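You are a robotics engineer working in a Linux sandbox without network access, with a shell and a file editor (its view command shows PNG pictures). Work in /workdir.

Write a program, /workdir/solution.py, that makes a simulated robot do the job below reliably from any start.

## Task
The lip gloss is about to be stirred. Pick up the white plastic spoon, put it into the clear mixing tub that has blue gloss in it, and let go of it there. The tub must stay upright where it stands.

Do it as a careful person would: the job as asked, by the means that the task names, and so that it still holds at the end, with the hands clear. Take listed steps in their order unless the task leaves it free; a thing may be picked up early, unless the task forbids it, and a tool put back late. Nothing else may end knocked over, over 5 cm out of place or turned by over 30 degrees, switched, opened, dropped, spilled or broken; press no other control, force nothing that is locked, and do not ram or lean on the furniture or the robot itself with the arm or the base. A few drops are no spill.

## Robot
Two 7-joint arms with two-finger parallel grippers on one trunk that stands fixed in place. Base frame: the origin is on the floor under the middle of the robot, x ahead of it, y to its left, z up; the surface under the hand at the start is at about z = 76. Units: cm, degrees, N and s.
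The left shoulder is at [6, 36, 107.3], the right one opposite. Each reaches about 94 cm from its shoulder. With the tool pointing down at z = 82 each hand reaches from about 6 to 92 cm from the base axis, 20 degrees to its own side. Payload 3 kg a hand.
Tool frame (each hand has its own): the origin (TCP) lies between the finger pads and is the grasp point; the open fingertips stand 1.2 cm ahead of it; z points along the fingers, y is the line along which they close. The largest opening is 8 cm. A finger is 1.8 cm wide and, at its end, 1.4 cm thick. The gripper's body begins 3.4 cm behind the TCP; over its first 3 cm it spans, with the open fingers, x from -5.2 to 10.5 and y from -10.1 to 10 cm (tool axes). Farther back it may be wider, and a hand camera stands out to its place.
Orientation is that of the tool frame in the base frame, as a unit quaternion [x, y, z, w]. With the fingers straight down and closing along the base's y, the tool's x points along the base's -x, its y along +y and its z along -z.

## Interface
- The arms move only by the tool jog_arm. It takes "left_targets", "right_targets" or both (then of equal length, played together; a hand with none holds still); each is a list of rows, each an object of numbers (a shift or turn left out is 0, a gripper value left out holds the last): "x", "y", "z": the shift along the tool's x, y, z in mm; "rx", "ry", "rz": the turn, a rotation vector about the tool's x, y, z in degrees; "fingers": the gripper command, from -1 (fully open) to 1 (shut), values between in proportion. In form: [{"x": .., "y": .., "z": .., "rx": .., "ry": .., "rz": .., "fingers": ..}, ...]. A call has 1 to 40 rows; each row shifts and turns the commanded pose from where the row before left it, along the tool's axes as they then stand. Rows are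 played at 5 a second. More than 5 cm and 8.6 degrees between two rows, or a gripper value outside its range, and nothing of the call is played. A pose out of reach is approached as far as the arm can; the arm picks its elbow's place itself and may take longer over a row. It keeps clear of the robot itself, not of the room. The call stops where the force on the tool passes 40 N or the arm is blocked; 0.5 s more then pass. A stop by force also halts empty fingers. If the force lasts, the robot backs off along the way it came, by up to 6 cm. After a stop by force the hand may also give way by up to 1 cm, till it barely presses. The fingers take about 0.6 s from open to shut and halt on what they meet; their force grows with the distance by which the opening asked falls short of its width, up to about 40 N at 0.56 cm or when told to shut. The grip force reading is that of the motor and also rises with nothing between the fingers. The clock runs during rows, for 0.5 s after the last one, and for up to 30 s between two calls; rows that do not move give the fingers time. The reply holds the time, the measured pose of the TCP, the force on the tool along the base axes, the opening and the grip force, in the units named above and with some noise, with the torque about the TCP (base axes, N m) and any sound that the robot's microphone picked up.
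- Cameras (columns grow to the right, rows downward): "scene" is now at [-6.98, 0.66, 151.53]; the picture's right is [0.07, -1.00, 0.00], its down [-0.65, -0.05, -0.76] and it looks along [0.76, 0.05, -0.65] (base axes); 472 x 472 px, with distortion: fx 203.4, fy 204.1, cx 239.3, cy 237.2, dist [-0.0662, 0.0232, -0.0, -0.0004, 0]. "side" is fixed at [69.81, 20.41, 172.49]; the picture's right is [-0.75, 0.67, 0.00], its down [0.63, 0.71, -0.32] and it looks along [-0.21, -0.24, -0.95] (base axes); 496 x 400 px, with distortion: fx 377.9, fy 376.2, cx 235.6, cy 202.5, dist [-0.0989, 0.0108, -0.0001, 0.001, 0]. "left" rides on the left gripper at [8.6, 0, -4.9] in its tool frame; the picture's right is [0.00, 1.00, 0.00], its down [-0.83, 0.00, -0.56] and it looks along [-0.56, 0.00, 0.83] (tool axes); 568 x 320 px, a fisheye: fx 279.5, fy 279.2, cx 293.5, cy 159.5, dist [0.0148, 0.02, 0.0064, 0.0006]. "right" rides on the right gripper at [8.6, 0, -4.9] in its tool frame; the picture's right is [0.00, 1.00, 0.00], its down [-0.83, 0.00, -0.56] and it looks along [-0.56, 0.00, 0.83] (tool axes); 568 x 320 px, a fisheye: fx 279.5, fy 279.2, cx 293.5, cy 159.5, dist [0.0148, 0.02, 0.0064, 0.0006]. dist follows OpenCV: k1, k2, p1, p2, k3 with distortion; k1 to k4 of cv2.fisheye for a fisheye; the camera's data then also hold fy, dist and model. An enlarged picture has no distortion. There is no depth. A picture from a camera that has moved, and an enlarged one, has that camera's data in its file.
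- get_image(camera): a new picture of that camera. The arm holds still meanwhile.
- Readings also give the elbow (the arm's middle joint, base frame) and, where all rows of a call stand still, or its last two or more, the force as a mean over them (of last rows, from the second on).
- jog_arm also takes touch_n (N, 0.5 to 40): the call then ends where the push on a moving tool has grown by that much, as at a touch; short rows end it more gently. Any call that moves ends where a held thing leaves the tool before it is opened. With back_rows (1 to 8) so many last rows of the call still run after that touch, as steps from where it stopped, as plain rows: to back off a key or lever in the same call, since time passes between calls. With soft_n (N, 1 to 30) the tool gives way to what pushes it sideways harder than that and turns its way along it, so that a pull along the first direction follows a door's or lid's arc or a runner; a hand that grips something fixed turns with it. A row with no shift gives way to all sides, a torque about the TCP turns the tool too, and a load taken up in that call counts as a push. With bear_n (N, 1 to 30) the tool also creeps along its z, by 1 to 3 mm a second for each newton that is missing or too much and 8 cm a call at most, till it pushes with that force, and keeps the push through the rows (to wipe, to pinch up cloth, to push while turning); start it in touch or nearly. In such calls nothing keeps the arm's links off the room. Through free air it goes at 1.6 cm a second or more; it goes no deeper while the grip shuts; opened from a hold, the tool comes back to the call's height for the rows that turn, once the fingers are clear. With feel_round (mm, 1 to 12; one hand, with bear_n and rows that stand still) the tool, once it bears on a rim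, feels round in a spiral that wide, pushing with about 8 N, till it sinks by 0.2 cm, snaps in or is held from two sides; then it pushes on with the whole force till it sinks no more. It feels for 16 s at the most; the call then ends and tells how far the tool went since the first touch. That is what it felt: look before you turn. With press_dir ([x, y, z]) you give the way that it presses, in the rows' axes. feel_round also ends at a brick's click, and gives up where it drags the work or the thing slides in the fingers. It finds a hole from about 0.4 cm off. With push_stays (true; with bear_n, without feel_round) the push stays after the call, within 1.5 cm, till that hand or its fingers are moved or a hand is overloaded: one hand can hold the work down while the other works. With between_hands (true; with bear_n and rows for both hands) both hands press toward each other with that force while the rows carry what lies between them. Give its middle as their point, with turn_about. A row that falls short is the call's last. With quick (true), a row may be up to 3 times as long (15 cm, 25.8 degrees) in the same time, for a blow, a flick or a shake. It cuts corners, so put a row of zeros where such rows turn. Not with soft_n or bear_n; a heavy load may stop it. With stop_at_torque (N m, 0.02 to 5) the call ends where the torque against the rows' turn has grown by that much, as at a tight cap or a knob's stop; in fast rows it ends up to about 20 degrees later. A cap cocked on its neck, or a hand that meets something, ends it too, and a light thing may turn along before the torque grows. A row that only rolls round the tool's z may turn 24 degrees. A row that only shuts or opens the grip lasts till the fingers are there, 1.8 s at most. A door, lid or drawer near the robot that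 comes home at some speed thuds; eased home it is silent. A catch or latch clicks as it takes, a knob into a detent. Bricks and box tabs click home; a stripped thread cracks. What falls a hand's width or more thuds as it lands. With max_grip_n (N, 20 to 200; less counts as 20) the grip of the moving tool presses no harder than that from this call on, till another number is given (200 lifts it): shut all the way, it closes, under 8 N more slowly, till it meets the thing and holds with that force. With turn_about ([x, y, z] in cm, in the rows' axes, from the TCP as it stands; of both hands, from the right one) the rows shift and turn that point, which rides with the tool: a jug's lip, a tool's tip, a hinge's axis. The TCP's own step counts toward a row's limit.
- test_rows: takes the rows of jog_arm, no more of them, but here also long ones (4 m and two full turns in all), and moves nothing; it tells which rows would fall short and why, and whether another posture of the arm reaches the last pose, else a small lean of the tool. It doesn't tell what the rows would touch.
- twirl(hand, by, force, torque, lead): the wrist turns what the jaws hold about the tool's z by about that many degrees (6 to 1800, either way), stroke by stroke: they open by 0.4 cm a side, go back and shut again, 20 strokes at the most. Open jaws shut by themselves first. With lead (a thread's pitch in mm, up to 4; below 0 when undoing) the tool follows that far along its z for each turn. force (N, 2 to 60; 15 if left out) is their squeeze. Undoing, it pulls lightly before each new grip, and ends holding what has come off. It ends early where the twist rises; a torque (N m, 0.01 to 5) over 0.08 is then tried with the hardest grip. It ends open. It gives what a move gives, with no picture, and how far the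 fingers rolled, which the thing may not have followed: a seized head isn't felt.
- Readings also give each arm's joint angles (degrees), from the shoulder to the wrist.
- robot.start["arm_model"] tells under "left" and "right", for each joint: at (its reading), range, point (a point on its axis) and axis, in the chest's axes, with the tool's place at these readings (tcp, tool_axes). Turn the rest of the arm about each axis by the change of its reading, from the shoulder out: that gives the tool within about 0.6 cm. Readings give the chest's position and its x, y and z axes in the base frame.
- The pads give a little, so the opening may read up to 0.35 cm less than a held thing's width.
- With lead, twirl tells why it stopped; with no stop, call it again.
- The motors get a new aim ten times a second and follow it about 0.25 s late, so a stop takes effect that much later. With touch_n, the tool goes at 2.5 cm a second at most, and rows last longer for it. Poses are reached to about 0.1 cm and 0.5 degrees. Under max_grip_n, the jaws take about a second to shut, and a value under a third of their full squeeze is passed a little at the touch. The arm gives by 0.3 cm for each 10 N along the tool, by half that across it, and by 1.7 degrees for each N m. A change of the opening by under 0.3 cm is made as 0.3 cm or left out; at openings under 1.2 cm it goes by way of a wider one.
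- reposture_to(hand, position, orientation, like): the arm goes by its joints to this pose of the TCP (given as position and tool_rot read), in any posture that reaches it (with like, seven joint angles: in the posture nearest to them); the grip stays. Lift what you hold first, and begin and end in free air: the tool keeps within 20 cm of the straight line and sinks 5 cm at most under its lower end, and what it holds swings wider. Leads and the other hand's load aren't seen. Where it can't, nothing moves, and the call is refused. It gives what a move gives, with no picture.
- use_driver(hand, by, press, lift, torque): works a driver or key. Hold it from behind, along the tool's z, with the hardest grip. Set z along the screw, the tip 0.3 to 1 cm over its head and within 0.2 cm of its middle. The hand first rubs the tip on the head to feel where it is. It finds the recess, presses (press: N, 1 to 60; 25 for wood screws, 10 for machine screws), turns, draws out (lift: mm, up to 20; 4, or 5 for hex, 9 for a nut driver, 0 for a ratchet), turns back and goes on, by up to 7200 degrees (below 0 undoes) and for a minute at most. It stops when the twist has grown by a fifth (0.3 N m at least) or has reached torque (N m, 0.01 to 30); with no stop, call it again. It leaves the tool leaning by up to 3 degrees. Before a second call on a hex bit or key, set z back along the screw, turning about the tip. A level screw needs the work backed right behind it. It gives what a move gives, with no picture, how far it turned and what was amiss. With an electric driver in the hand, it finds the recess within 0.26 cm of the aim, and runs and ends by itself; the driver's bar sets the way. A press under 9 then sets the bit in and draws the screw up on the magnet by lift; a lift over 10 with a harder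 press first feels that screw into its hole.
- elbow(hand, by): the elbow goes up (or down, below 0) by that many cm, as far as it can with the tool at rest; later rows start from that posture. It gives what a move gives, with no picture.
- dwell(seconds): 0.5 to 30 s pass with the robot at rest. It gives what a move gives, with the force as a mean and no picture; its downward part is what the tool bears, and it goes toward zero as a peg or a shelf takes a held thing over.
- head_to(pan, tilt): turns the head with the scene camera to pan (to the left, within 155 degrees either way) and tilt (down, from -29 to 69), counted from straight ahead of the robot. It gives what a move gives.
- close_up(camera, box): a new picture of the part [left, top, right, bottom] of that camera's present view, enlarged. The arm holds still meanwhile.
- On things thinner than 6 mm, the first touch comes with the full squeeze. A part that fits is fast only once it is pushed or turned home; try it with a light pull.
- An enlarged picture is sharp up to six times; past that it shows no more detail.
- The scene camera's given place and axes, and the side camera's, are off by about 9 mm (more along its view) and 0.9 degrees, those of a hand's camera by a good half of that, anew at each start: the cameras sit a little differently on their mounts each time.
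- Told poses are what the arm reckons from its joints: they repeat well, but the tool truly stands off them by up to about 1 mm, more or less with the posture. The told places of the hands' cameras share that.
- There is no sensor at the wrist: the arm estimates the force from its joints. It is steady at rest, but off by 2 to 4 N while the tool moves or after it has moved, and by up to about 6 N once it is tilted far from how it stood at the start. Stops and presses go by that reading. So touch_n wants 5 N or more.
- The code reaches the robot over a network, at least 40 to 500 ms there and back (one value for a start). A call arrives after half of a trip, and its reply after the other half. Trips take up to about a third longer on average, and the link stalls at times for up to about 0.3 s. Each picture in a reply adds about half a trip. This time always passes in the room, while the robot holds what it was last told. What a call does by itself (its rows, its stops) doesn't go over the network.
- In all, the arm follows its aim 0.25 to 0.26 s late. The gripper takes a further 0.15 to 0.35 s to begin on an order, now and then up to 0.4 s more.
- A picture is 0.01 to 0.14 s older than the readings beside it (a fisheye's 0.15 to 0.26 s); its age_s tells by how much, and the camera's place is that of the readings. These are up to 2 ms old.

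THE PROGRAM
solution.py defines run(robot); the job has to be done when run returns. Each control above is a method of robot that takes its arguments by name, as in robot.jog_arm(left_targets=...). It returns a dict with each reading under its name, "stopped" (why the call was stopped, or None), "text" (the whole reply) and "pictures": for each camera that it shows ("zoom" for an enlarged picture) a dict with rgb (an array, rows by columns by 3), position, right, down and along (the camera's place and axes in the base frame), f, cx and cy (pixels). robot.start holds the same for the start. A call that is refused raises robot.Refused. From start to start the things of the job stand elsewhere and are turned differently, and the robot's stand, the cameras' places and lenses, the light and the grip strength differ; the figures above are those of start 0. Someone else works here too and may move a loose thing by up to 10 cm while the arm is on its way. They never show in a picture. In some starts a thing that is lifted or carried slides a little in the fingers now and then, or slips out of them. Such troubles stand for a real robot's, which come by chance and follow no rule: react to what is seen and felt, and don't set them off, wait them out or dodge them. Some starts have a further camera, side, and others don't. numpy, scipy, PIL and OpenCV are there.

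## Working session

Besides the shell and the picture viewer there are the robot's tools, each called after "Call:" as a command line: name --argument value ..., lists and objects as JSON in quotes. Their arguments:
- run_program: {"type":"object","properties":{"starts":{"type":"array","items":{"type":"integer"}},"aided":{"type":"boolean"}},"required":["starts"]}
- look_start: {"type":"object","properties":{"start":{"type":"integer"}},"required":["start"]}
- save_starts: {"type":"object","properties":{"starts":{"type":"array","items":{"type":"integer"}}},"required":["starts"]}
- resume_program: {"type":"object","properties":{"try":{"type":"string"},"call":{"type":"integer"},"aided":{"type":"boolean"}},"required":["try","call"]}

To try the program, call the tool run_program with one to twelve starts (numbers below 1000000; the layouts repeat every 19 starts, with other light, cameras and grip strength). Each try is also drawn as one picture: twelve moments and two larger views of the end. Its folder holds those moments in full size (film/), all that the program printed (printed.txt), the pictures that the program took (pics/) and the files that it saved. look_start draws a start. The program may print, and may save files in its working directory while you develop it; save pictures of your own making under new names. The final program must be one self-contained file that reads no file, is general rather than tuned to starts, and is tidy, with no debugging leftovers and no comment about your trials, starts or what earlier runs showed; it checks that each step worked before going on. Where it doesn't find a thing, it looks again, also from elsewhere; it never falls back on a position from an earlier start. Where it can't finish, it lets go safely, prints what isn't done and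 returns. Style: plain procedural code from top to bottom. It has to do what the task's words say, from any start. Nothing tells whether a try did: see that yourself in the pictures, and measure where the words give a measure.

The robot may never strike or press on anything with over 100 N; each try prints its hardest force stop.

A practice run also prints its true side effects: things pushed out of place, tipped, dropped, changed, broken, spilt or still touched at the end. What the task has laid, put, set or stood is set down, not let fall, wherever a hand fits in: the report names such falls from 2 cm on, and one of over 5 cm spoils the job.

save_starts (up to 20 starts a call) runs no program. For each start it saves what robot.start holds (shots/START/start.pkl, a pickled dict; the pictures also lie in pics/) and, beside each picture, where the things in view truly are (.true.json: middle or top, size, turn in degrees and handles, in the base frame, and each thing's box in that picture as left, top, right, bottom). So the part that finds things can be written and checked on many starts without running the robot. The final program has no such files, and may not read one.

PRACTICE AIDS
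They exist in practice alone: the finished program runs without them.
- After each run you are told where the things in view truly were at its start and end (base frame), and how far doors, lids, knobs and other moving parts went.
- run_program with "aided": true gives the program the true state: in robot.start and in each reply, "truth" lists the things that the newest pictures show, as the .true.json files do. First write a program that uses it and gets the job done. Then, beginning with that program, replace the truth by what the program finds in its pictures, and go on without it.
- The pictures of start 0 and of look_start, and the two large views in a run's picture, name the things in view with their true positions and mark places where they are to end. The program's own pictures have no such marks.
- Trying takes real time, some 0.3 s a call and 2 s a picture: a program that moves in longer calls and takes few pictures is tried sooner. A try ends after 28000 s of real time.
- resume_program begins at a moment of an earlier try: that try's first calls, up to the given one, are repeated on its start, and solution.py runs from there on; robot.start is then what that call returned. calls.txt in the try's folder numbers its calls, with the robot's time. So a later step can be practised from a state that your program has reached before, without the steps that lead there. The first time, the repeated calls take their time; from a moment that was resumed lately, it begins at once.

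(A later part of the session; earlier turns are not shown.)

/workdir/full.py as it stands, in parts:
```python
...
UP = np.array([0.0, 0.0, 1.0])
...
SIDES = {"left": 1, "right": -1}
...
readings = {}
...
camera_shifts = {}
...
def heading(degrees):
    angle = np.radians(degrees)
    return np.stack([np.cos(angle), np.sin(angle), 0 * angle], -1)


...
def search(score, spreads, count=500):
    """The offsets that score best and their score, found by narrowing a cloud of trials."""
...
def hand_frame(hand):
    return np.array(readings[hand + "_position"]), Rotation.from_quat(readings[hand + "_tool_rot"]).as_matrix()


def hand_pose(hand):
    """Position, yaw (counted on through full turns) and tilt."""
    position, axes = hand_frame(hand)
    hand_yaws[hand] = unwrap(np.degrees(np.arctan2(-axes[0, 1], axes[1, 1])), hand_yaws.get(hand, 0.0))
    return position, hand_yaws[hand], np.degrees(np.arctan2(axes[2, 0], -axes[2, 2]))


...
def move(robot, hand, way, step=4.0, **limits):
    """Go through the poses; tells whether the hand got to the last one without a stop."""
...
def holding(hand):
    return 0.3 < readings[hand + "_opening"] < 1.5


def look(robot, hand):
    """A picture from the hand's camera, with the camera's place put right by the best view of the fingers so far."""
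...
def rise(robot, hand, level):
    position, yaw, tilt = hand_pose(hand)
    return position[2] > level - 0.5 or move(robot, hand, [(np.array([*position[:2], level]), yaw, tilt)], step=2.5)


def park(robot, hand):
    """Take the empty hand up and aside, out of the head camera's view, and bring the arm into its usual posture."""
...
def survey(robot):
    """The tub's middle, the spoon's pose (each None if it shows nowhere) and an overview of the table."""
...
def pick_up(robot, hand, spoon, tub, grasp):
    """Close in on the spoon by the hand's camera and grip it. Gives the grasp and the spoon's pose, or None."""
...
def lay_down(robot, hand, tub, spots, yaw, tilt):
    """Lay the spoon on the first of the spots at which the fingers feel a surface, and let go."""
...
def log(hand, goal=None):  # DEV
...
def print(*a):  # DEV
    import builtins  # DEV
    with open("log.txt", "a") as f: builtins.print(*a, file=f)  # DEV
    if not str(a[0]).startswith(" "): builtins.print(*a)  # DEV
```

View /workdir/runs/006_start14/film.png

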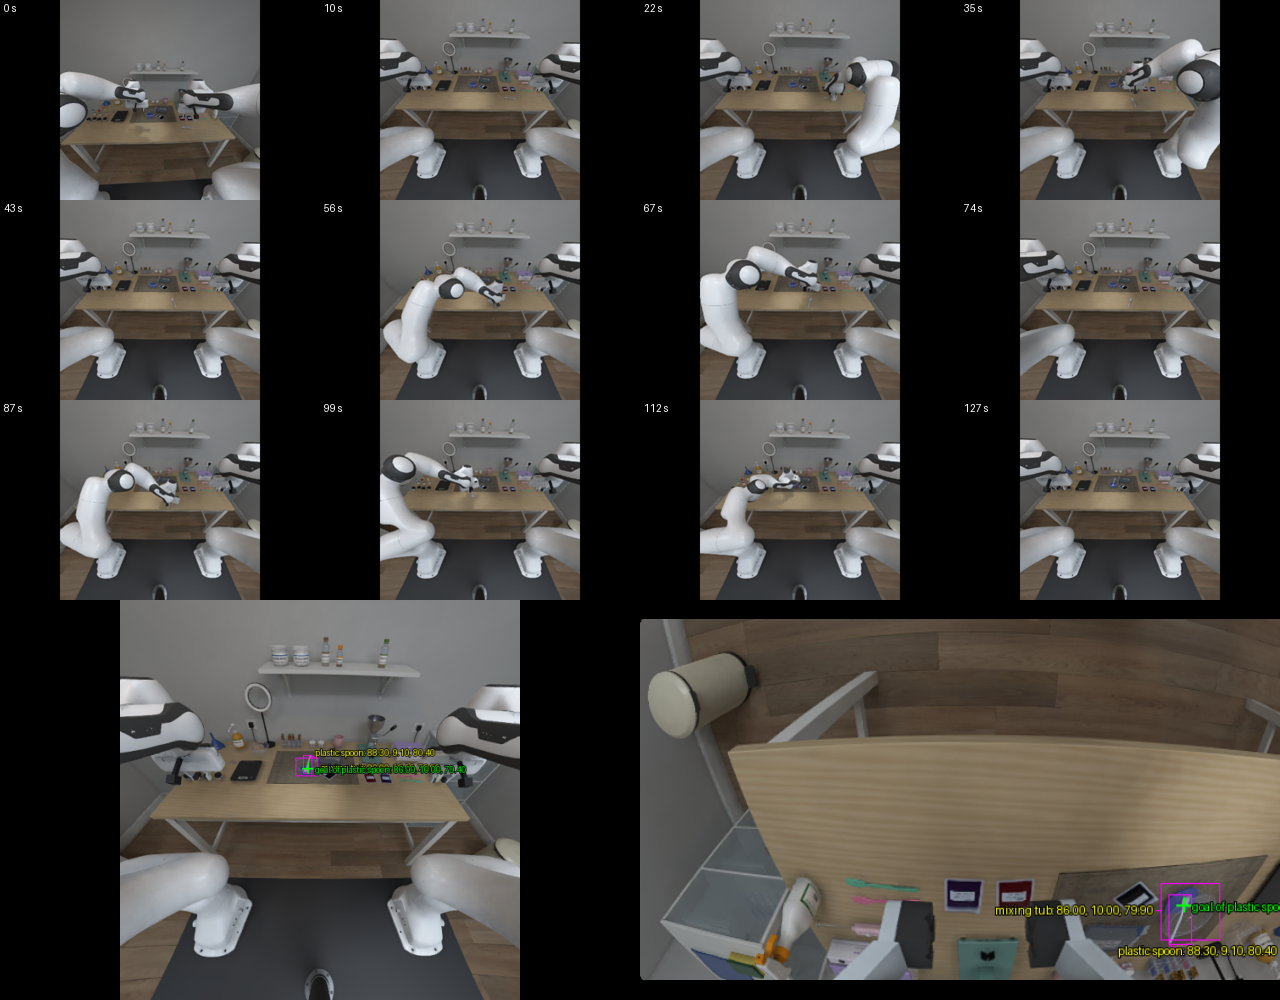

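Call:
run_program --starts '[19,21,22,24,25,26,27,28,29,30,31,32]' --aided true

```text
start 19: the program ran to its end; ended at 197 s after 122 calls; force stops 0; side effects: none; picture: runs/007_start19/film.png
truly, at the start (base frame, cm): plastic spoon middle [50.7, -24.6, 76.2], turned 46.0 degrees; mixing tub middle [76.0, 20.0, 79.9], turned -76.0 degrees; pigment pouch middle [73.9, 6.0, 76.8], turned -42.0 degrees; blue pouch zip middle [76.7, 9.1, 76.8], turned to -0.0 degrees (shut 0.0, open 70.0); pigment pouch middle [71.1, -23.1, 76.3], turned -86.0 degrees; work towel middle [82.8, 15.0, 76.3], its own corners [[63.8, 45.1, 76.3], [63.8, -14.9, 76.3], [101.9, -15.0, 76.3], [101.8, 45.0, 76.3]], 100% lying open; pigment pouch middle [70.8, -33.8, 76.3], turned -93.0 degrees
truly, at the end (base frame, cm): plastic spoon middle [78.5, 19.6, 80.4], turned 167.0 degrees; mixing tub middle [76.0, 20.0, 79.9], turned -76.0 degrees; alcohol spray trigger middle [66.9, -68.5, 94.0], turned to -0.0 degrees (shut 0.0, open 20.0)
truly, parts that move: blue pouch zip turns from 0 (shut) to 70 (open) degrees: -0 at the start, -0 to -0 on the way, -0 at the end; alcohol spray trigger turns from 0 (shut) to 20 (open) degrees: -0 at the start, -0 to -0 on the way, -0 at the end; purple pouch zip turns from 0 (shut) to 70 (open) degrees: -0 at the start, -0 to -0 on the way, -0 at the end; red pouch zip turns from 0 (shut) to 70 (open) degrees: -0 at the start, -0 to -0 on the way, -0 at the end; kitchen scale tare button slides from 0 (shut) to 2 (open) mm: -0 at the start, -0 to -0 on the way, -0 at the end
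Done: the spoon stands in the gloss.

start 21: the program ran to its end; ended at 60 s after 38 calls; force stops 0; side effects: none; picture: runs/007_start21/film.png
truly, at the start (base frame, cm): plastic spoon middle [50.5, -18.9, 76.2], turned -41.0 degrees; mixing tub middle [81.0, 20.0, 79.9], turned -76.0 degrees; filler lever middle [98.9, -35.1, 97.9], turned to -0.0 degrees (shut 0.0, open 50.0); pigment pouch middle [75.8, -33.8, 76.3], turned -93.0 degrees; pigment pouch middle [76.1, -23.1, 76.3], turned -86.0 degrees; pigment pouch middle [78.9, 6.0, 76.8], turned -42.0 degrees; purple pouch zip middle [80.0, -34.0, 76.3], turned to -0.0 degrees (shut 0.0, open 70.0); red pouch zip middle [80.2, -22.8, 76.3], turned to -0.0 degrees (shut 0.0, open 70.0); blue pouch zip middle [81.7, 9.1, 76.8], turned to -0.0 degrees (shut 0.0, open 70.0); alcohol spray trigger middle [71.9, -68.5, 94.0], turned to -0.0 degrees (shut 0.0, open 20.0)
truly, at the end (base frame, cm): plastic spoon middle [83.4, 19.5, 80.4], turned 168.0 degrees; mixing tub middle [81.0, 20.0, 79.9], turned -76.0 degrees
truly, parts that move: filler lever turns from 0 (shut) to 50 (open) degrees: -0 at the start, -0 to -0 on the way, -0 at the end; purple pouch zip turns from 0 (shut) to 70 (open) degrees: -0 at the start, -0 to -0 on the way, -0 at the end; red pouch zip turns from 0 (shut) to 70 (open) degrees: -0 at the start, -0 to -0 on the way, -0 at the end; blue pouch zip turns from 0 (shut) to 70 (open) degrees: -0 at the start, -0 to -0 on the way, -0 at the end; alcohol spray trigger turns from 0 (shut) to 20 (open) degrees: -0 at the start, -0 to -0 on the way, -0 at the end; kitchen scale tare button slides from 0 (shut) to 2 (open) mm: -0 at the start, -0 to -0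 on the way, -0 at the end
Done: the spoon stands in the gloss.

start 22: the program ran to its end; ended at 56 s after 37 calls; force stops 0; side effects: none; picture: runs/007_start22/film.png
truly, at the start (base frame, cm): plastic spoon middle [51.2, 4.1, 76.2], turned -71.0 degrees; mixing tub middle [81.0, 15.0, 79.9], turned -76.0 degrees; pigment pouch middle [76.1, -28.1, 76.3], turned -86.0 degrees; pigment pouch middle [78.9, 1.1, 76.8], turned -42.0 degrees
truly, at the end (base frame, cm): plastic spoon middle [82.7, 14.4, 80.2], turned 164.0 degrees; mixing tub middle [81.0, 15.0, 79.9], turned -76.0 degrees
truly, parts that move: blue pouch zip turns from 0 (shut) to 70 (open) degrees: -0 at the start, -0 to -0 on the way, -0 at the end; kitchen scale tare button slides from 0 (shut) to 2 (open) mm: -0 at the start, -0 to -0 on the way, -0 at the end
Done: the spoon stands in the gloss.

start 24: the program ran to its end; ended at 102 s after 76 calls; force stops 0; side effects: none; picture: runs/007_start24/film.png
truly, at the start (base frame, cm): plastic spoon middle [58.5, -32.3, 76.2], turned -76.0 degrees; mixing tub middle [86.0, 10.0, 79.9], turned -76.0 degrees; pigment pouch middle [81.1, -33.1, 76.3], turned -86.0 degrees; pigment pouch middle [80.8, -43.8, 76.3], turned -93.0 degrees; red pouch zip middle [85.2, -32.8, 76.3], turned to -0.0 degrees (shut 0.0, open 70.0); purple pouch zip middle [85.0, -44.0, 76.3], turned to -0.0 degrees (shut 0.0, open 70.0)
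truly, at the end (base frame, cm): plastic spoon middle [87.8, 9.5, 80.2], turned 163.0 degrees; mixing tub middle [86.0, 10.0, 79.9], turned -76.0 degrees
truly, parts that move: red pouch zip turns from 0 (shut) to 70 (open) degrees: -0 at the start, -0 to -0 on the way, -0 at the end; purple pouch zip turns from 0 (shut) to 70 (open) degrees: -0 at the start, -0 to -0 on the way, -0 at the end; blue pouch zip turns from 0 (shut) to 70 (open) degrees: -0 at the start, -0 to -0 on the way, -0 at the end; kitchen scale tare button slides from 0 (shut) to 2 (open) mm: -0 at the start, -0 to -0 on the way, -0 at the end
Done: the spoon stands in the gloss.

start 25: the program ran to its end; ended at 178 s after 102 calls; force stops 0; side effects: none; picture: runs/007_start25/film.png
truly, at the start (base frame, cm): plastic spoon middle [57.9, 21.6, 76.2], turned 98.0 degrees; mixing tub middle [81.0, 25.0, 79.9], turned -76.0 degrees; pigment pouch middle [78.9, 11.0, 76.8], turned -42.0 degrees; pigment pouch middle [76.1, -18.1, 76.3], turned -86.0 degrees; red pouch zip middle [80.2, -17.8, 76.3], turned to -0.0 degrees (shut 0.0, open 70.0); blue pouch zip middle [81.7, 14.1, 76.8], turned to -0.0 degrees (shut 0.0, open 70.0)
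truly, at the end (base frame, cm): plastic spoon middle [82.9, 24.9, 80.3], turned 171.0 degrees; mixing tub middle [80.9, 25.0, 79.9], turned -77.0 degrees; alcohol spray trigger middle [71.9, -63.5, 94.0], turned to -0.0 degrees (shut 0.0, open 20.0)
truly, parts that move: red pouch zip turns from 0 (shut) to 70 (open) degrees: -0 at the start, -0 to -0 on the way, -0 at the end; blue pouch zip turns from 0 (shut) to 70 (open) degrees: -0 at the start, -0 to -0 on the way, -0 at the end; alcohol spray trigger turns from 0 (shut) to 20 (open) degrees: -0 at the start, -0 to -0 on the way, -0 at the end; kitchen scale tare button slides from 0 (shut) to 2 (open) mm: -0 at the start, -0 to -0 on the way, -0 at the end
Done: the spoon stands in the gloss.

start 26: the program ran to its end; ended at 147 s after 68 calls; force stops 0; side effects: none; picture: runs/007_start26/film.png
truly, at the start (base frame, cm): plastic spoon middle [42.3, -20.2, 76.2], turned 113.0 degrees; mixing tub middle [76.0, 15.0, 79.9], turned -76.0 degrees; pigment pouch middle [71.1, -28.1, 76.3], turned -86.0 degrees; pigment pouch middle [70.8, -38.8, 76.3], turned -93.0 degrees; red pouch zip middle [75.2, -27.8, 76.3], turned to -0.0 degrees (shut 0.0, open 70.0); purple pouch zip middle [75.0, -39.0, 76.3], turned to -0.0 degrees (shut 0.0, open 70.0); pigment pouch middle [73.9, 1.0, 76.8], turned -42.0 degrees; blue pouch zip middle [76.7, 4.1, 76.8], turned to -0.0 degrees (shut 0.0, open 70.0); kitchen scale tare button middle [67.4, 50.5, 77.9], slid to -0.0 (shut 0.0, open 0.2)
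truly, at the end (base frame, cm): plastic spoon middle [78.7, 14.0, 80.5], turned 163.0 degrees; mixing tub middle [76.0, 15.0, 79.9], turned -76.0 degrees
truly, parts that move: red pouch zip turns from 0 (shut) to 70 (open) degrees: -0 at the start, -0 to -0 on the way, -0 at the end; purple pouch zip turns from 0 (shut) to 70 (open) degrees: -0 at the start, -0 to -0 on the way, -0 at the end; blue pouch zip turns from 0 (shut) to 70 (open) degrees: -0 at the start, -0 to -0 on the way, -0 at the end; kitchen scale tare button slides from 0 (shut) to 2 (open) mm: -0 at the start, -0 to -0 on the way, -0 at the end
Done: the spoon stands in the gloss.

start 27: the program ran to its end; ended at 62 s after 37 calls; force stops 0; side effects: none; picture: runs/007_start27/film.png
truly, at the start (base frame, cm): plastic spoon middle [37.3, 12.2, 76.2], turned -85.0 degrees; mixing tub middle [71.0, 15.0, 79.9], turned -76.0 degrees; pigment pouch middle [68.9, 1.0, 76.8], turned -42.0 degrees; pigment pouch middle [66.1, -28.1, 76.3], turned -86.0 degrees; red pouch zip middle [70.2, -27.8, 76.3], turned to -0.0 degrees (shut 0.0, open 70.0); blue pouch zip middle [71.7, 4.1, 76.8], turned to -0.0 degrees (shut 0.0, open 70.0); pigment pouch middle [65.8, -38.8, 76.3], turned -93.0 degrees; kitchen scale tare button middle [62.4, 50.5, 77.9], slid to -0.0 (shut 0.0, open 0.2); purple pouch zip middle [70.0, -39.0, 76.3], turned to -0.0 degrees (shut 0.0, open 70.0); foil pouch middle [84.5, -0.7, 77.6], turned -12.0 degrees; work towel middle [77.8, 10.0, 76.3], its own corners [[58.8, 40.1, 76.3], [58.8, -19.9, 76.3], [96.9, -20.0, 76.3], [96.8, 40.0, 76.3]], 100% lying open; filler lever middle [88.9, -40.1, 97.9], turned to -0.0 degrees (shut 0.0, open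 50.0)
truly, at the end (base frame, cm): plastic spoon middle [73.3, 14.2, 80.4], turned 163.0 degrees; mixing tub middle [71.0, 15.0, 79.9], turned -76.0 degrees; kitchen scale tare button middle [62.4, 50.5, 77.9], slid to -0.0 (shut 0.0, open 0.2); alcohol spray trigger middle [61.9, -73.5, 94.0], turned to -0.0 degrees (shut 0.0, open 20.0)
truly, parts that move: red pouch zip turns from 0 (shut) to 70 (open) degrees: -0 at the start, -0 to -0 on the way, -0 at the end; blue pouch zip turns from 0 (shut) to 70 (open) degrees: -0 at the start, -0 to -0 on the way, -0 at the end; kitchen scale tare button slides from 0 (shut) to 2 (open) mm: -0 at the start, -0 to -0 on the way, -0 at the end; purple pouch zip turns from 0 (shut) to 70 (open) degrees: -0 at the start, -0 to -0 on the way, -0 at the end; filler lever turns from 0 (shut) to 50 (open) degrees: -0 at the start, -0 to -0 on the way, -0 at the end; alcohol spray trigger turns from 0 (shut) to 20 (open) degrees: -0 at the start, -0 to -0 on the way, -0 at the end
Done: the spoon stands in the gloss.

start 28: the program ran to its end; ended at 191 s after 124 calls; force stops 0; side effects: none; picture: runs/007_start28/film.png
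truly, at the start (base frame, cm): plastic spoon middle [55.8, -7.9, 76.2], turned -82.0 degrees; mixing tub middle [76.0, 10.0, 79.9], turned -76.0 degrees; pigment pouch middle [71.1, -33.1, 76.3], turned -86.0 degrees; red pouch zip middle [75.2, -32.8, 76.3], turned to -0.0 degrees (shut 0.0, open 70.0); pigment pouch middle [70.8, -43.8, 76.3], turned -93.0 degrees; purple pouch zip middle [75.0, -44.0, 76.3], turned to -0.0 degrees (shut 0.0, open 70.0); pigment pouch middle [73.9, -4.0, 76.8], turned -42.0 degrees; filler lever middle [93.9, -45.1, 97.9], turned to -0.0 degrees (shut 0.0, open 50.0); kitchen scale tare button middle [67.4, 45.5, 77.9], slid to -0.0 (shut 0.0, open 0.2); blue pouch zip middle [76.7, -0.9, 76.8], turned to -0.0 degrees (shut 0.0, open 70.0)
truly, at the end (base frame, cm): plastic spoon middle [78.7, 8.7, 80.5], turned 159.0 degrees; mixing tub middle [76.0, 10.0, 79.9], turned -76.0 degrees
truly, parts that move: red pouch zip turns from 0 (shut) to 70 (open) degrees: -0 at the start, -0 to -0 on the way, -0 at the end; purple pouch zip turns from 0 (shut) to 70 (open) degrees: -0 at the start, -0 to -0 on the way, -0 at the end; filler lever turns from 0 (shut) to 50 (open) degrees: -0 at the start, -0 to -0 on the way, -0 at the end; kitchen scale tare button slides from 0 (shut) to 2 (open) mm: -0 at the start, -0 to -0 on the way, -0 at the end; blue pouch zip turns from 0 (shut) to 70 (open) degrees: -0 at the start, -0 to -0 on the way, -0 at the end
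Done: the spoon stands in the gloss.

start 29: the program ran to its end; ended at 61 s after 37 calls; force stops 0; side effects: none; picture: runs/007_start29/film.png
truly, at the start (base frame, cm): plastic spoon middle [63.6, -9.1, 76.2], turned -118.0 degrees; mixing tub middle [81.0, 10.0, 79.9], turned -76.0 degrees; pigment pouch middle [76.1, -33.1, 76.3], turned -86.0 degrees; red pouch zip middle [80.2, -32.8, 76.3], turned to -0.0 degrees (shut 0.0, open 70.0); pigment pouch middle [75.8, -43.8, 76.3], turned -93.0 degrees
truly, at the end (base frame, cm): plastic spoon middle [83.4, 9.2, 80.4], turned 161.0 degrees; mixing tub middle [81.0, 10.0, 79.9], turned -76.0 degrees
truly, parts that move: red pouch zip turns from 0 (shut) to 70 (open) degrees: -0 at the start, -0 to -0 on the way, -0 at the end; blue pouch zip turns from 0 (shut) to 70 (open) degrees: -0 at the start, -0 to -0 on the way, -0 at the end; purple pouch zip turns from 0 (shut) to 70 (open) degrees: -0 at the start, -0 to -0 on the way, -0 at the end; kitchen scale tare button slides from 0 (shut) to 2 (open) mm: -0 at the start, -0 to -0 on the way, -0 at the end
Done: the spoon stands in the gloss.

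start 30: the program ran to its end; ended at 63 s after 37 calls; force stops 0; side effects: none; picture: runs/007_start30/film.png
truly, at the start (base frame, cm): plastic spoon middle [38.4, -5.9, 76.2], turned -74.0 degrees; mixing tub middle [71.0, 10.0, 79.9], turned -76.0 degrees; kitchen scale tare button middle [62.4, 45.5, 77.9], slid to -0.0 (shut 0.0, open 0.2); pigment pouch middle [66.1, -33.1, 76.3], turned -86.0 degrees; red pouch zip middle [70.2, -32.8, 76.3], turned to -0.0 degrees (shut 0.0, open 70.0); pigment pouch middle [68.9, -4.0, 76.8], turned -42.0 degrees; pigment pouch middle [65.8, -43.8, 76.3], turned -93.0 degrees; filler lever middle [88.9, -45.1, 97.9], turned to -0.0 degrees (shut 0.0, open 50.0); kitchen scale middle [71.0, 51.0, 76.9], turned -90.0 degrees; purple pouch zip middle [70.0, -44.0, 76.3], turned to -0.0 degrees (shut 0.0, open 70.0); work towel middle [77.8, 5.0, 76.3], its own corners [[58.8, 35.1, 76.3], [58.8, -24.9, 76.3], [96.9, -25.0, 76.3], [96.8, 35.0, 76.3]], 100% lying open; blue pouch zip middle [71.7, -0.9, 76.8], turned to -0.0 degrees (shut 0.0, open 70.0)
truly, at the end (base frame, cm): plastic spoon middle [73.5, 9.1, 80.4], turned 158.0 degrees; mixing tub middle [71.0, 9.9, 79.9], turned -76.0 degrees; kitchen scale tare button middle [62.4, 45.5, 77.9], slid to -0.0 (shut 0.0, open 0.2); pigment pouch middle [65.8, -43.8, 76.3], turned -93.0 degrees
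truly, parts that move: kitchen scale tare button slides from 0 (shut) to 2 (open) mm: -0 at the start, -0 to -0 on the way, -0 at the end; red pouch zip turns from 0 (shut) to 70 (open) degrees: -0 at the start, -0 to -0 on the way, -0 at the end; filler lever turns from 0 (shut) to 50 (open) degrees: -0 at the start, -0 to -0 on the way, -0 at the end; purple pouch zip turns from 0 (shut) to 70 (open) degrees: -0 at the start, -0 to -0 on the way, -0 at the end; blue pouch zip turns from 0 (shut) to 70 (open) degrees: -0 at the start, -0 to -0 on the way, -0 at the end
Done: the spoon stands in the gloss.

start 31: the program ran to its end; ended at 66 s after 38 calls; force stops 0; side effects: none; picture: runs/007_start31/film.png
truly, at the start (base frame, cm): plastic spoon middle [52.2, -6.6, 76.2], turned 11.0 degrees; mixing tub middle [81.0, 15.0, 79.9], turned -76.0 degrees; pigment pouch middle [76.1, -28.1, 76.3], turned -86.0 degrees; red pouch zip middle [80.2, -27.8, 76.3], turned to -0.0 degrees (shut 0.0, open 70.0); pigment pouch middle [75.8, -38.8, 76.3], turned -93.0 degrees; pigment pouch middle [78.9, 1.0, 76.8], turned -42.0 degrees; purple pouch zip middle [80.0, -39.0, 76.3], turned to -0.0 degrees (shut 0.0, open 70.0); blue pouch zip middle [81.7, 4.1, 76.8], turned to -0.0 degrees (shut 0.0, open 70.0); kitchen scale tare button middle [72.4, 50.5, 77.9], slid to -0.0 (shut 0.0, open 0.2)
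truly, at the end (base frame, cm): plastic spoon middle [83.3, 14.0, 80.4], turned 164.0 degrees; mixing tub middle [81.0, 15.0, 79.9], turned -76.0 degrees
truly, parts that move: red pouch zip turns from 0 (shut) to 70 (open) degrees: -0 at the start, -0 to -0 on the way, -0 at the end; purple pouch zip turns from 0 (shut) to 70 (open) degrees: -0 at the start, -0 to -0 on the way, -0 at the end; blue pouch zip turns from 0 (shut) to 70 (open) degrees: -0 at the start, -0 to -0 on the way, -0 at the end; kitchen scale tare button slides from 0 (shut) to 2 (open) mm: -0 at the start, -0 to -0 on the way, -0 at the end
Done: the spoon stands in the gloss.

start 32: the program ran to its end; ended at 68 s after 39 calls; force stops 0; side effects: none; picture: runs/007_start32/film.png
truly, at the start (base frame, cm): plastic spoon middle [39.7, -11.8, 76.2], turned 121.0 degrees; mixing tub middle [71.0, 10.0, 79.9], turned -76.0 degrees; filler lever middle [88.9, -45.1, 97.9], turned to -0.0 degrees (shut 0.0, open 50.0); pigment pouch middle [66.1, -33.1, 76.3], turned -86.0 degrees; red pouch zip middle [70.2, -32.8, 76.3], turned to -0.0 degrees (shut 0.0, open 70.0); pigment pouch middle [65.8, -43.8, 76.3], turned -93.0 degrees; purple pouch zip middle [70.0, -44.0, 76.3], turned to -0.0 degrees (shut 0.0, open 70.0); kitchen scale tare button middle [62.4, 45.5, 77.9], slid to -0.0 (shut 0.0, open 0.2); pigment pouch middle [68.9, -4.0, 76.8], turned -42.0 degrees; blue pouch zip middle [71.7, -0.9, 76.8], turned to -0.0 degrees (shut 0.0, open 70.0)
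truly, at the end (base frame, cm): plastic spoon middle [72.9, 9.1, 80.3], turned 158.0 degrees; mixing tub middle [71.0, 10.0, 79.9], turned -76.0 degrees; kitchen scale tare button middle [62.4, 45.5, 77.9], slid to -0.0 (shut 0.0, open 0.2); pigment pouch middle [65.8, -43.8, 76.3], turned -93.0 degrees
truly, parts that move: filler lever turns from 0 (shut) to 50 (open) degrees: -0 at the start, -0 to -0 on the way, -0 at the end; red pouch zip turns from 0 (shut) to 70 (open) degrees: -0 at the start, -0 to -0 on the way, -0 at the end; purple pouch zip turns from 0 (shut) to 70 (open) degrees: -0 at the start, -0 to -0 on the way, -0 at the end; kitchen scale tare button slides from 0 (shut) to 2 (open) mm: -0 at the start, -0 to -0 on the way, -0 at the end; blue pouch zip turns from 0 (shut) to 70 (open) degrees: -0 at the start, -0 to -0 on the way, -0 at the end
Done: the spoon stands in the gloss.
```

```bash
cd /workdir && cat > brief.py <<'E'
import sys,re
for d in sys.argv[1:]:
    print('==',d)
    for l in open(d+'/log.txt'):
        if 'shift' in l or 'changed by as much' in l and ' t-0 ' in l+'' and False: continue
        l=re.sub(r' q\[[^]]*\]','',l.rstrip()); l=l.replace('the force on the tool changed by as much as was asked','touch').replace('(left hand): ','').replace('(right hand): ','')
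        l=re.sub(r'\s+',' ',l)
        keep=l.startswith(' ') or ('STOP' in l and 'touch' not in l) or re.search(r' e(0\.[6-9]|[1-9])|/[4-9]|/\d\d',l) or (' o0.' in l and ' e' not in l) or not l[0].isdigit()
        if keep: print(l[:150])
E
python3 brief.py runs/007_start{19,25,26,28}
```

```text
== runs/007_start19
 survey mid [ 51.83 -25.31 76.2 ] yaw 46.4 pitch 0 0.9 tub [77.58076515 19.52669305 77.4 ]
 hover mid [ 50.83 -24.89 76.02] yaw 45.9 pitch 0 0.87
 hover mid [ 50.65 -24.69 75.94] yaw 45.9 pitch 0 0.91
28.5 l [ 49.4 -26.1 77.2] y46 t-0 o3.2 e0.7/0 STOP row 17 touch |[50.7, -24.6, 76.2] 46 4 |[76.0, 20.0, 79.9] -76 0
31.3 l [ 49.4 -26.1 77.3] y46 t-0 o0.74 |[50.8, -24.7, 76.3] 46 4 |[76.0, 20.0, 79.9] -76 0
36.1 l [52.3 2.5 86.4] y-88 t-0 o0.0 e28.9/109 STOP row 20 the held thing left the tool |[52.2, 2.5, 76.2] -87 9 |[76.0, 20.0, 79.9] -76 0
43.3 l [ 38. 42. 112.] y0 t-0 o0.0 |[52.2, 2.5, 76.2] -87 9 |[76.0, 20.0, 79.9] -76 0
 survey mid [53.08 1.66 76.2 ] yaw 273.7 pitch 0 0.84 tub [77.57437176 19.50942067 77.4 ]
 hover mid [51.93 2.61 76.06] yaw 273.7 pitch 0 0.87
 hover mid [52.06 2.56 75.96] yaw 273.8 pitch 0 0.9
64.2 l [51.9 4.4 77.2] y-86 t-0 o3.2 e0.6/0 STOP row 17 touch |[52.2, 2.5, 76.2] -87 9 |[76.0, 20.0, 79.9] -76 0
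67.0 l [51.9 4.5 77.3] y-86 t0 o0.74 |[52.2, 2.5, 76.3] -86 6 |[76.0, 20.0, 79.9] -76 0
68.5 l [52.3 6.6 81.6] y-97 t0 o0.0 e28.2/100 STOP row 4 the held thing left the tool |[52.1, 3.1, 76.2] -87 4 |[76.0, 20.0, 79.9] -76 0
 survey mid [53.03 2.32 76.2 ] yaw 273.0 pitch 0 0.86 tub [77.58377133 19.50500198 77.4 ]
 hover mid [51.97 3.17 76.21] yaw 272.9 pitch 0 0.84
 hover mid [51.96 3.13 75.91] yaw 272.8 pitch 0 0.89
94.4 l [51.9 5. 77.2] y-87 t-0 o3.2 e0.7/0 STOP row 15 touch |[52.1, 3.1, 76.2] -87 4 |[76.0, 20.0, 79.9] -76 0
97.3 l [51.9 5. 77.3] y-87 t-0 o0.74 |[52.1, 3.1, 76.3] -86 4 |[76.0, 20.0, 79.9] -76 0
101.5 l [57. 24.3 91.2] y-193 t3 o0.0 e17.7/27 STOP row 18 the held thing left the tool |[57.8, 26.6, 76.8] 126 48 |[76.0, 20.0, 79.9] -76 0
111.6 l [ 38. 42. 112.] y0 t0 o0.0 |[58.0, 26.7, 76.2] 129 9 |[76.0, 20.0, 79.9] -76 0
 survey mid [58.9 25.92 76.2 ] yaw 130.9 pitch 0 0.85 tub [77.57101817 19.50879801 77.4 ]
 hover mid [57.87 26.58 76.1 ] yaw 128.5 pitch 0 0.83
 hover mid [57.8 26.63 75.99] yaw 128.6 pitch 0 0.89
131.3 l [58.9 25.1 77.2] y-51 t0 o3.2 e0.6/0 STOP row 18 touch |[58.0, 26.7, 76.2] 129 9 |[76.0, 20.0, 79.9] -76 0
134.0 l [58.9 25.1 77.3] y-51 t0 o0.74 |[57.8, 26.5, 76.3] 128 10 |[76.0, 20.0, 79.9] -76 0
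 spot [50. 18. 76.]
136.4 l [54.1 21.2 87.1] y-23 t-0 o0.0 e6.0/23 STOP row 9 the held thing left the tool |[53.5, 22.3, 76.2] -176 8 |[76.0, 20.0, 79.9] -76 0
 survey mid [54.43 21.54 76.2 ] yaw 184.7 pitch 0 0.85 tub [77.58360043 19.53098434 77.4 ]
 hover mid [53.66 22.63 76.11] yaw 184.1 pitch 0 0.75
 hover mid [53.57 22.47 76. ] yaw 184.3 pitch 0 0.83
165.6 l [55.5 22.6 77.2] y-176 t-0 o3.2 e0.6/0 STOP row 17 touch |[53.5, 22.3, 76.2] -176 9 |[76.0, 20.0, 79.9] -76 0
168.4 l [55.4 22.6 77.3] y-176 t0 o0.74 |[53.5, 22.4, 76.3] -176 5 |[76.0, 20.0, 79.9] -76 0
 gloss [76.05446226 20.16710295 77.4 ] 0.17201261105637275
 held [ 0.49 -0. 6.89] 0.96
 held [ 0.32 -0.01 2.87] 0.75
 stayed 12 197
 stayed 18 53
 in tub [75.919519 20.23587888 77.4 ] mid [78.59 19.73 80.62] yaw 167.1 pitch 38 0.85
Done: the spoon stands in the gloss.
== runs/007_start25
 survey mid [58.23 23.05 76.2 ] yaw 98.7 pitch 0 0.92 tub [81.93025505 26.9881953 77.4 ]
 hover mid [58.1 21.43 76.07] yaw 97.5 pitch 0 0.82
 hover mid [58. 21.44 75.99] yaw 97.2 pitch 0 0.86
30.3 l [58.3 19.5 77.2] y97 t-0 o3.17 e0.6/0 STOP row 18 touch |[57.9, 21.6, 76.2] 98 4 |[81.0, 25.0, 79.9] -76 0
33.3 l [58.3 19.6 77.4] y97 t-0 o0.75 |[58.0, 21.6, 76.3] 97 6 |[81.0, 25.0, 79.9] -76 0
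 gloss [80.99592369 25.22900604 77.4 ] 0.13255368071523682
 held [7.800e-01 1.000e-02 2.166e+01] 0.46
 held [ 1.460e+00 -1.000e-02 2.891e+01] 0.99
 gloss [80.99212607 25.15771396 77.4 ] 0.172820184842973
 held [ 1. 0.03 23.72] 0.7
 held [ 1.660e+00 -2.000e-02 3.042e+01] 0.96
 gloss [81.01439747 25.13931504 77.4 ] 0.1722263616398558
 held [ 0.8 -0.02 19.97] 0.73
 held [ 1.520e+00 -2.000e-02 2.773e+01] 1.0
 gloss [81.01406003 25.15551254 77.4 ] 0.17666746469301417
 held [ 1.72 0.03 29.67] 0.79
 spot [53. 39. 76.]
81.3 l [53. 39. 77.7] y0 t-0 o0.73 e1.2/0 STOP row 14 touch |[54.1, 39.0, 76.2] 0 4 |[81.0, 25.0, 79.9] -76 0
 survey mid [54.22 40.5 76.2 ] yaw 2.0 pitch 0 0.93 tub [81.92679641 26.97161089 77.4 ]
 hover mid [53.88 38.76 76.15] yaw 0.3 pitch 0 0.85
 hover mid [53.94 38.85 76.01] yaw 0.2 pitch 0 0.91
110.8 l [52.1 38.8 77.2] y0 t0 o3.22 e0.6/0 STOP row 17 touch |[54.1, 39.0, 76.2] 0 4 |[81.0, 25.0, 79.9] -76 0
113.8 l [52.1 38.8 77.3] y0 t0 o0.75 |[54.1, 38.9, 76.3] 0 4 |[81.0, 25.0, 79.9] -76 0
116.8 l [54.6 35.2 84.6] y-73 t0 o0.0 e26.5/117 STOP row 12 the held thing left the tool |[54.5, 35.6, 76.2] -58 9 |[81.0, 25.0, 79.9] -76 0
 survey mid [54.56 37.05 76.2 ] yaw 302.0 pitch 0 0.91 tub [81.93214601 26.98540062 77.4 ]
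 hover mid [54.08 35.69 76.15] yaw 301.0 pitch 0 0.79
 hover mid [54.31 35.69 76.04] yaw 300.7 pitch 0 0.87
142.4 l [53.3 37.3 77.2] y-59 t0 o3.2 e0.6/0 STOP row 14 touch |[54.5, 35.6, 76.2] -58 9 |[81.0, 25.0, 79.9] -76 0
145.4 l [53.4 37.3 77.4] y-59 t-0 o0.75 |[54.4, 35.5, 76.3] -59 6 |[81.0, 25.0, 79.9] -76 0
 gloss [80.87506962 25.1595013 77.4 ] 0.13548829297250453
 held [ 0.78 0.08 10.81] 0.7
 held [0.66 0.03 9.07] 0.56
 stayed 9 243
 stayed 14 109
 in tub [80.82105058 25.08993992 77.4 ] mid [83.08 24.9 80.31] yaw 170.9 pitch 37 0.78
Done: the spoon stands in the gloss.
== runs/007_start26
 survey mid [ 44.22 -19.09 76.2 ] yaw 114.4 pitch 0 0.92 tub [78.7893299 17.23148548 77.4 ]
 hover mid [ 42.38 -20.24 76.16] yaw 113.3 pitch 0 0.84
 hover mid [ 42.33 -20.31 76.1 ] yaw 112.9 pitch 0 0.88
36.0 l [ 43.1 -22.1 77.3] y-247 t-0 o3.19 e0.6/0 STOP row 16 touch |[42.3, -20.2, 76.2] 113 4 |[76.0, 15.0, 79.9] -76 0
39.2 l [ 43.1 -22.1 77.3] y-247 t0 o0.75 |[42.3, -20.3, 76.3] 113 5 |[76.0, 15.0, 79.9] -76 0
 gloss [75.80178523 14.85044113 77.4 ] 0.154449479267601
 held [0.14 0.08 2.64] 0.24
 spot [ 55. -12. 76.]
65.5 l [ 54.9 -12. 77.3] y0 t-0 o0.75 e0.8/0 STOP row 16 touch |[56.9, -12.0, 76.2] 0 5 |[76.0, 15.0, 79.9] -76 0
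 survey mid [ 59.14 -10.6 76.2 ] yaw 0.4 pitch 0 0.88 tub [78.81860337 17.23746546 77.4 ]
 hover mid [ 56.75 -12.14 76.31] yaw -0.3 pitch 0 0.92
 hover mid [ 56.72 -12.14 76.18] yaw -0.1 pitch 0 0.95
109.3 l [ 54.9 -12.1 77.4] y-0 t-0 o0.72 |[56.9, -12.2, 76.3] 0 7 |[76.0, 15.0, 79.9] -76 0
 gloss [75.83496087 14.75971443 77.4 ] 0.16017995037577273
 held [-0.18 -0.04 -2.74] 0.44
 held [-0.15 -0.02 -1.91] 0.79
 stayed 3 21
 stayed 4 11
 in tub [75.88606465 15.0992201 77.4 ] mid [78.76 13.91 80.51] yaw 163.0 pitch 37 0.92
Done: the spoon stands in the gloss.
== runs/007_start28
 survey mid [55.1 -7.27 76.2 ] yaw 278.0 pitch 0 0.93 tub [75.75843472 10.69080749 77.4 ]
 hover mid [55.82 -7.86 76.35] yaw 278.7 pitch 0 0.88
 hover mid [55.77 -7.83 76.15] yaw 279.0 pitch 0 0.9
29.3 l [55.6 -5.9 77.4] y-81 t-0 o0.74 |[55.8, -7.9, 76.3] -81 4 |[76.0, 10.0, 79.9] -76 0
31.3 l [55. 0.7 83.3] y-113 t0 o0.0 e22.9/92 STOP row 7 the held thing left the tool |[55.2, -2.1, 76.2] -103 9 |[76.0, 10.0, 79.9] -76 0
 survey mid [54.59 -1.36 76.2 ] yaw 256.0 pitch 0 0.91 tub [75.7626801 10.69295224 77.4 ]
 hover mid [55.27 -2.06 76.27] yaw 257.1 pitch 0 0.85
 hover mid [55.24 -2.03 76.16] yaw 256.6 pitch 0 0.9
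59.2 l [55.6 -0.2 77.4] y-103 t-0 o0.7 |[55.1, -2.0, 76.3] -103 7 |[76.0, 10.0, 79.9] -76 0
60.4 l [55.7 -0.3 88.6] y-103 t0 o0.0 e21.2/101 STOP row 5 the held thing left the tool |[55.8, 0.7, 76.2] -103 9 |[76.0, 10.0, 79.9] -76 0
 survey mid [55.17 1.43 76.2 ] yaw 255.7 pitch 0 0.91 tub [75.7768413 10.69281248 77.4 ]
 hover mid [55.84 0.74 76.3 ] yaw 256.6 pitch 0 0.86
 hover mid [55.8 0.73 76.16] yaw 256.3 pitch 0 0.9
87.7 l [56.3 2.6 77.4] y-103 t-1 o0.74 |[55.8, 0.8, 76.3] -103 6 |[76.0, 10.0, 79.9] -76 0
91.7 l [53.8 18.2 91. ] y-197 t0 o0.0 e19.8/30 STOP row 18 the held thing left the tool |[56.4, 16.6, 76.3] 174 8 |[76.0, 10.0, 79.9] -76 0
101.6 l [ 38. 42. 112.] y0 t-0 o0.0 |[56.4, 16.6, 76.2] 174 9 |[76.0, 10.0, 79.9] -76 0
 survey mid [55.9 17.23 76.2 ] yaw 174.0 pitch 0 0.94 tub [75.76848376 10.69924326 77.4 ]
 hover mid [56.37 16.63 76.52] yaw 173.6 pitch 0 0.91
 hover mid [56.46 16.56 76.25] yaw 173.3 pitch 0 0.95
122.6 l [58.4 16.4 77.4] y-7 t-0 o0.72 |[56.4, 16.6, 76.3] 174 10 |[76.0, 10.0, 79.9] -76 0
 spot [50. 6. 76.]
131.8 l [50.1 6. 77.3] y0 t0 o0.72 e0.8/0 STOP row 15 touch |[48.0, 6.0, 76.2] -179 10 |[76.0, 10.0, 79.9] -76 0
 survey mid [47.45 6.84 76.2 ] yaw 180.1 pitch 0 0.92 tub [75.7532984 10.67516908 77.4 ]
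 hover mid [48.02 6.23 76.25] yaw 180.6 pitch 0 0.77
 hover mid [48.01 6.19 76.13] yaw 180.9 pitch 0 0.83
163.7 l [49.8 6.2 77.4] y-179 t0 o0.7 |[48.0, 6.1, 76.3] -180 9 |[76.0, 10.0, 79.9] -76 0
 gloss [75.69562852 10.02208497 77.4 ] 0.13923139227333856
 held [ 0.06 -0.02 -3.1 ] 0.81
 held [-0.06 -0.02 -5.9 ] 0.88
 stayed 16 94
 stayed 18 32
 in tub [75.79847439 10.01908128 77.4 ] mid [78.74 8.72 79.89] yaw 159.8 pitch 35 0.92
Done: the spoon stands in the gloss.
```

```bash
cd /workdir && cat > exp_tail.py <<'E'

def inhand(hand):
    T = {t["name"]: t for t in readings.get("truth", [])}
    p, ax = hand_frame(hand)
    t = T.get("plastic spoon")
    return "-" if not t else f"{np.round((np.array(t['centre']) - p) @ ax, 2)[[0, 2]].tolist()}t{t['tilt']}o{readings[hand + '_opening']}"

def run(robot):
    global choose_grasp
    readings.update(robot.start)
    camera_shifts.update({hand: (np.zeros(3), 0.5) for hand in SIDES})
    for hand in SIDES: park(robot, hand)
    tub, spoon, overview = survey(robot)
    home = np.array([tub[0] - 25, 0, 0])
    for s in (6.3, 9.0, 6.3, 9.0, 6.3, 9.0):
        choose_grasp = lambda *a: (s, False, 0)
        if not pick_up(robot, "left", spoon, tub, (s, False, 0)):
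            print("no pick"); break
        out = [inhand("left")]
        yaw = hand_pose("left")[1]
        t0 = readings["t"]
        move(robot, "left", [(hand_pose("left")[0] + 4 * UP, yaw, 0)], step=3); out.append(inhand("left"))
        for k in range(10):
            if not holding("left"): break
            move(robot, "left", [(home + [0, 10 * (k % 2) - 5, 86], -60 - 30 * (k % 2), 0)], step=3); out.append(inhand("left"))
        print(f" EXP s={s} g{readings['left_gripper_force']} held={holding('left')} {readings['t'] - t0:.0f}s", " ".join(o for i, o in enumerate(out) if i == 0 or o != out[i - 1]))
        lay_down(robot, "left", tub, [home + 76 * UP], -60, 0)
        rise(robot, "left", 96); look(robot, "left")
        readings.update(robot.dwell(seconds=0.5))
        t = {t["name"]: t for t in readings.get("truth", [])}["plastic spoon"]
        spoon = (np.array([*t["centre"][:2], 76.0]) + 4.7 * heading(t["yaw"]), t["yaw"], 0.0)
E
cat full.py exp_tail.py > solution.py
```

```text
(no output)
```

Call:
run_program --starts '[19,28,21]' --aided true

```text
start 19: the program ran to its end; ended at 226 s after 133 calls; force stops 0; side effects: none; picture: runs/008_start19/film.png
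truly, at the start (base frame, cm): plastic spoon middle [50.7, -24.6, 76.2], turned 46.0 degrees; mixing tub middle [76.0, 20.0, 79.9], turned -76.0 degrees; pigment pouch middle [73.9, 6.0, 76.8], turned -42.0 degrees; blue pouch zip middle [76.7, 9.1, 76.8], turned to -0.0 degrees (shut 0.0, open 70.0); pigment pouch middle [71.1, -23.1, 76.3], turned -86.0 degrees; work towel middle [82.8, 15.0, 76.3], its own corners [[63.8, 45.1, 76.3], [63.8, -14.9, 76.3], [101.9, -15.0, 76.3], [101.8, 45.0, 76.3]], 100% lying open; pigment pouch middle [70.8, -33.8, 76.3], turned -93.0 degrees
truly, at the end (base frame, cm): plastic spoon middle [52.4, 4.1, 76.2], turned -88.0 degrees; mixing tub middle [76.0, 20.0, 79.9], turned -76.0 degrees; pigment pouch middle [73.9, 6.0, 76.8], turned -42.0 degrees; blue pouch zip middle [76.7, 9.1, 76.8], turned to -0.0 degrees (shut 0.0, open 70.0); pigment pouch middle [71.1, -23.1, 76.3], turned -86.0 degrees; red pouch zip middle [75.2, -22.8, 76.3], turned to -0.0 degrees (shut 0.0, open 70.0); work towel middle [82.8, 15.0, 76.3], its own corners [[63.8, 45.1, 76.3], [63.8, -14.9, 76.3], [101.9, -15.0, 76.3], [101.8, 45.0, 76.3]], 100% lying open; foil pouch middle [89.5, 4.3, 77.6], turned -12.0 degrees; pigment pouch middle [70.8, -33.8, 76.3], turned -93.0 degrees; alcohol spray trigger middle [66.9, -68.5, 94.0], turned to -0.0 degrees (shut 0.0, open 20.0)
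truly, parts that move: blue pouch zip turns from 0 (shut) to 70 (open) degrees: -0 at the start, -0 to -0 on the way, -0 at the end; alcohol spray trigger turns from 0 (shut) to 20 (open) degrees: -0 at the start, -0 to -0 on the way, -0 at the end; purple pouch zip turns from 0 (shut) to 70 (open) degrees: -0 at the start, -0 to -0 on the way, -0 at the end; red pouch zip turns from 0 (shut) to 70 (open) degrees: -0 at the start, -0 to -0 on the way, -0 at the end

start 28: the program ran to its end; ended at 218 s after 137 calls; force stops 0; side effects: none; picture: runs/008_start28/film.png
truly, at the start (base frame, cm): plastic spoon middle [55.8, -7.9, 76.2], turned -82.0 degrees; mixing tub middle [76.0, 10.0, 79.9], turned -76.0 degrees; pigment pouch middle [71.1, -33.1, 76.3], turned -86.0 degrees; red pouch zip middle [75.2, -32.8, 76.3], turned to -0.0 degrees (shut 0.0, open 70.0); pigment pouch middle [70.8, -43.8, 76.3], turned -93.0 degrees; purple pouch zip middle [75.0, -44.0, 76.3], turned to -0.0 degrees (shut 0.0, open 70.0); pigment pouch middle [73.9, -4.0, 76.8], turned -42.0 degrees; filler lever middle [93.9, -45.1, 97.9], turned to -0.0 degrees (shut 0.0, open 50.0); kitchen scale tare button middle [67.4, 45.5, 77.9], slid to -0.0 (shut 0.0, open 0.2); blue pouch zip middle [76.7, -0.9, 76.8], turned to -0.0 degrees (shut 0.0, open 70.0)
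truly, at the end (base frame, cm): plastic spoon middle [50.4, 6.6, 76.2], turned -90.0 degrees; mixing tub middle [76.0, 10.0, 79.9], turned -76.0 degrees; pigment pouch middle [73.9, -4.0, 76.8], turned -42.0 degrees; blue pouch zip middle [76.7, -0.9, 76.8], turned to -0.0 degrees (shut 0.0, open 70.0); work towel middle [82.8, 5.0, 76.3], its own corners [[63.8, 35.1, 76.3], [63.8, -24.9, 76.3], [101.9, -25.0, 76.3], [101.8, 35.0, 76.3]], 100% lying open; foil pouch middle [89.5, -5.7, 77.6], turned -12.0 degrees; pigment pouch middle [71.1, -33.1, 76.3], turned -86.0 degrees
truly, parts that move: red pouch zip turns from 0 (shut) to 70 (open) degrees: -0 at the start, -0 to -0 on the way, -0 at the end; purple pouch zip turns from 0 (shut) to 70 (open) degrees: -0 at the start, -0 to -0 on the way, -0 at the end; filler lever turns from 0 (shut) to 50 (open) degrees: -0 at the start, -0 to -0 on the way, -0 at the end; kitchen scale tare button slides from 0 (shut) to 2 (open) mm: -0 at the start, -0 to -0 on the way, -0 at the end; blue pouch zip turns from 0 (shut) to 70 (open) degrees: -0 at the start, -0 to -0 on the way, -0 at the end

start 21: the program ran to its end; ended at 296 s after 171 calls; force stops 0; side effects: none; picture: runs/008_start21/film.png
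truly, at the start (base frame, cm): plastic spoon middle [50.5, -18.9, 76.2], turned -41.0 degrees; mixing tub middle [81.0, 20.0, 79.9], turned -76.0 degrees; filler lever middle [98.9, -35.1, 97.9], turned to -0.0 degrees (shut 0.0, open 50.0); pigment pouch middle [75.8, -33.8, 76.3], turned -93.0 degrees; pigment pouch middle [76.1, -23.1, 76.3], turned -86.0 degrees; pigment pouch middle [78.9, 6.0, 76.8], turned -42.0 degrees; purple pouch zip middle [80.0, -34.0, 76.3], turned to -0.0 degrees (shut 0.0, open 70.0); red pouch zip middle [80.2, -22.8, 76.3], turned to -0.0 degrees (shut 0.0, open 70.0); blue pouch zip middle [81.7, 9.1, 76.8], turned to -0.0 degrees (shut 0.0, open 70.0); alcohol spray trigger middle [71.9, -68.5, 94.0], turned to -0.0 degrees (shut 0.0, open 20.0)
truly, at the end (base frame, cm): plastic spoon middle [57.0, -1.6, 76.2], turned -60.0 degrees; mixing tub middle [81.0, 20.0, 79.9], turned -76.0 degrees; pigment pouch middle [78.9, 6.0, 76.8], turned -42.0 degrees; blue pouch zip middle [81.7, 9.1, 76.8], turned to -0.0 degrees (shut 0.0, open 70.0); pigment pouch middle [76.1, -23.1, 76.3], turned -86.0 degrees; red pouch zip middle [80.2, -22.8, 76.3], turned to -0.0 degrees (shut 0.0, open 70.0); work towel middle [87.8, 15.0, 76.3], its own corners [[68.8, 45.1, 76.3], [68.8, -14.9, 76.3], [106.9, -15.0, 76.3], [106.8, 45.0, 76.3]], 100% lying open; foil pouch middle [94.5, 4.3, 77.6], turned -12.0 degrees; pigment pouch middle [75.8, -33.8, 76.3], turned -93.0 degrees
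truly, parts that move: filler lever turns from 0 (shut) to 50 (open) degrees: -0 at the start, -0 to -0 on the way, -0 at the end; purple pouch zip turns from 0 (shut) to 70 (open) degrees: -0 at the start, -0 to -0 on the way, -0 at the end; red pouch zip turns from 0 (shut) to 70 (open) degrees: -0 at the start, -0 to -0 on the way, -0 at the end; blue pouch zip turns from 0 (shut) to 70 (open) degrees: -0 at the start, -0 to -0 on the way, -0 at the end; alcohol spray trigger turns from 0 (shut) to 20 (open) degrees: -0 at the start, -0 to -0 on the way, -0 at the end
```

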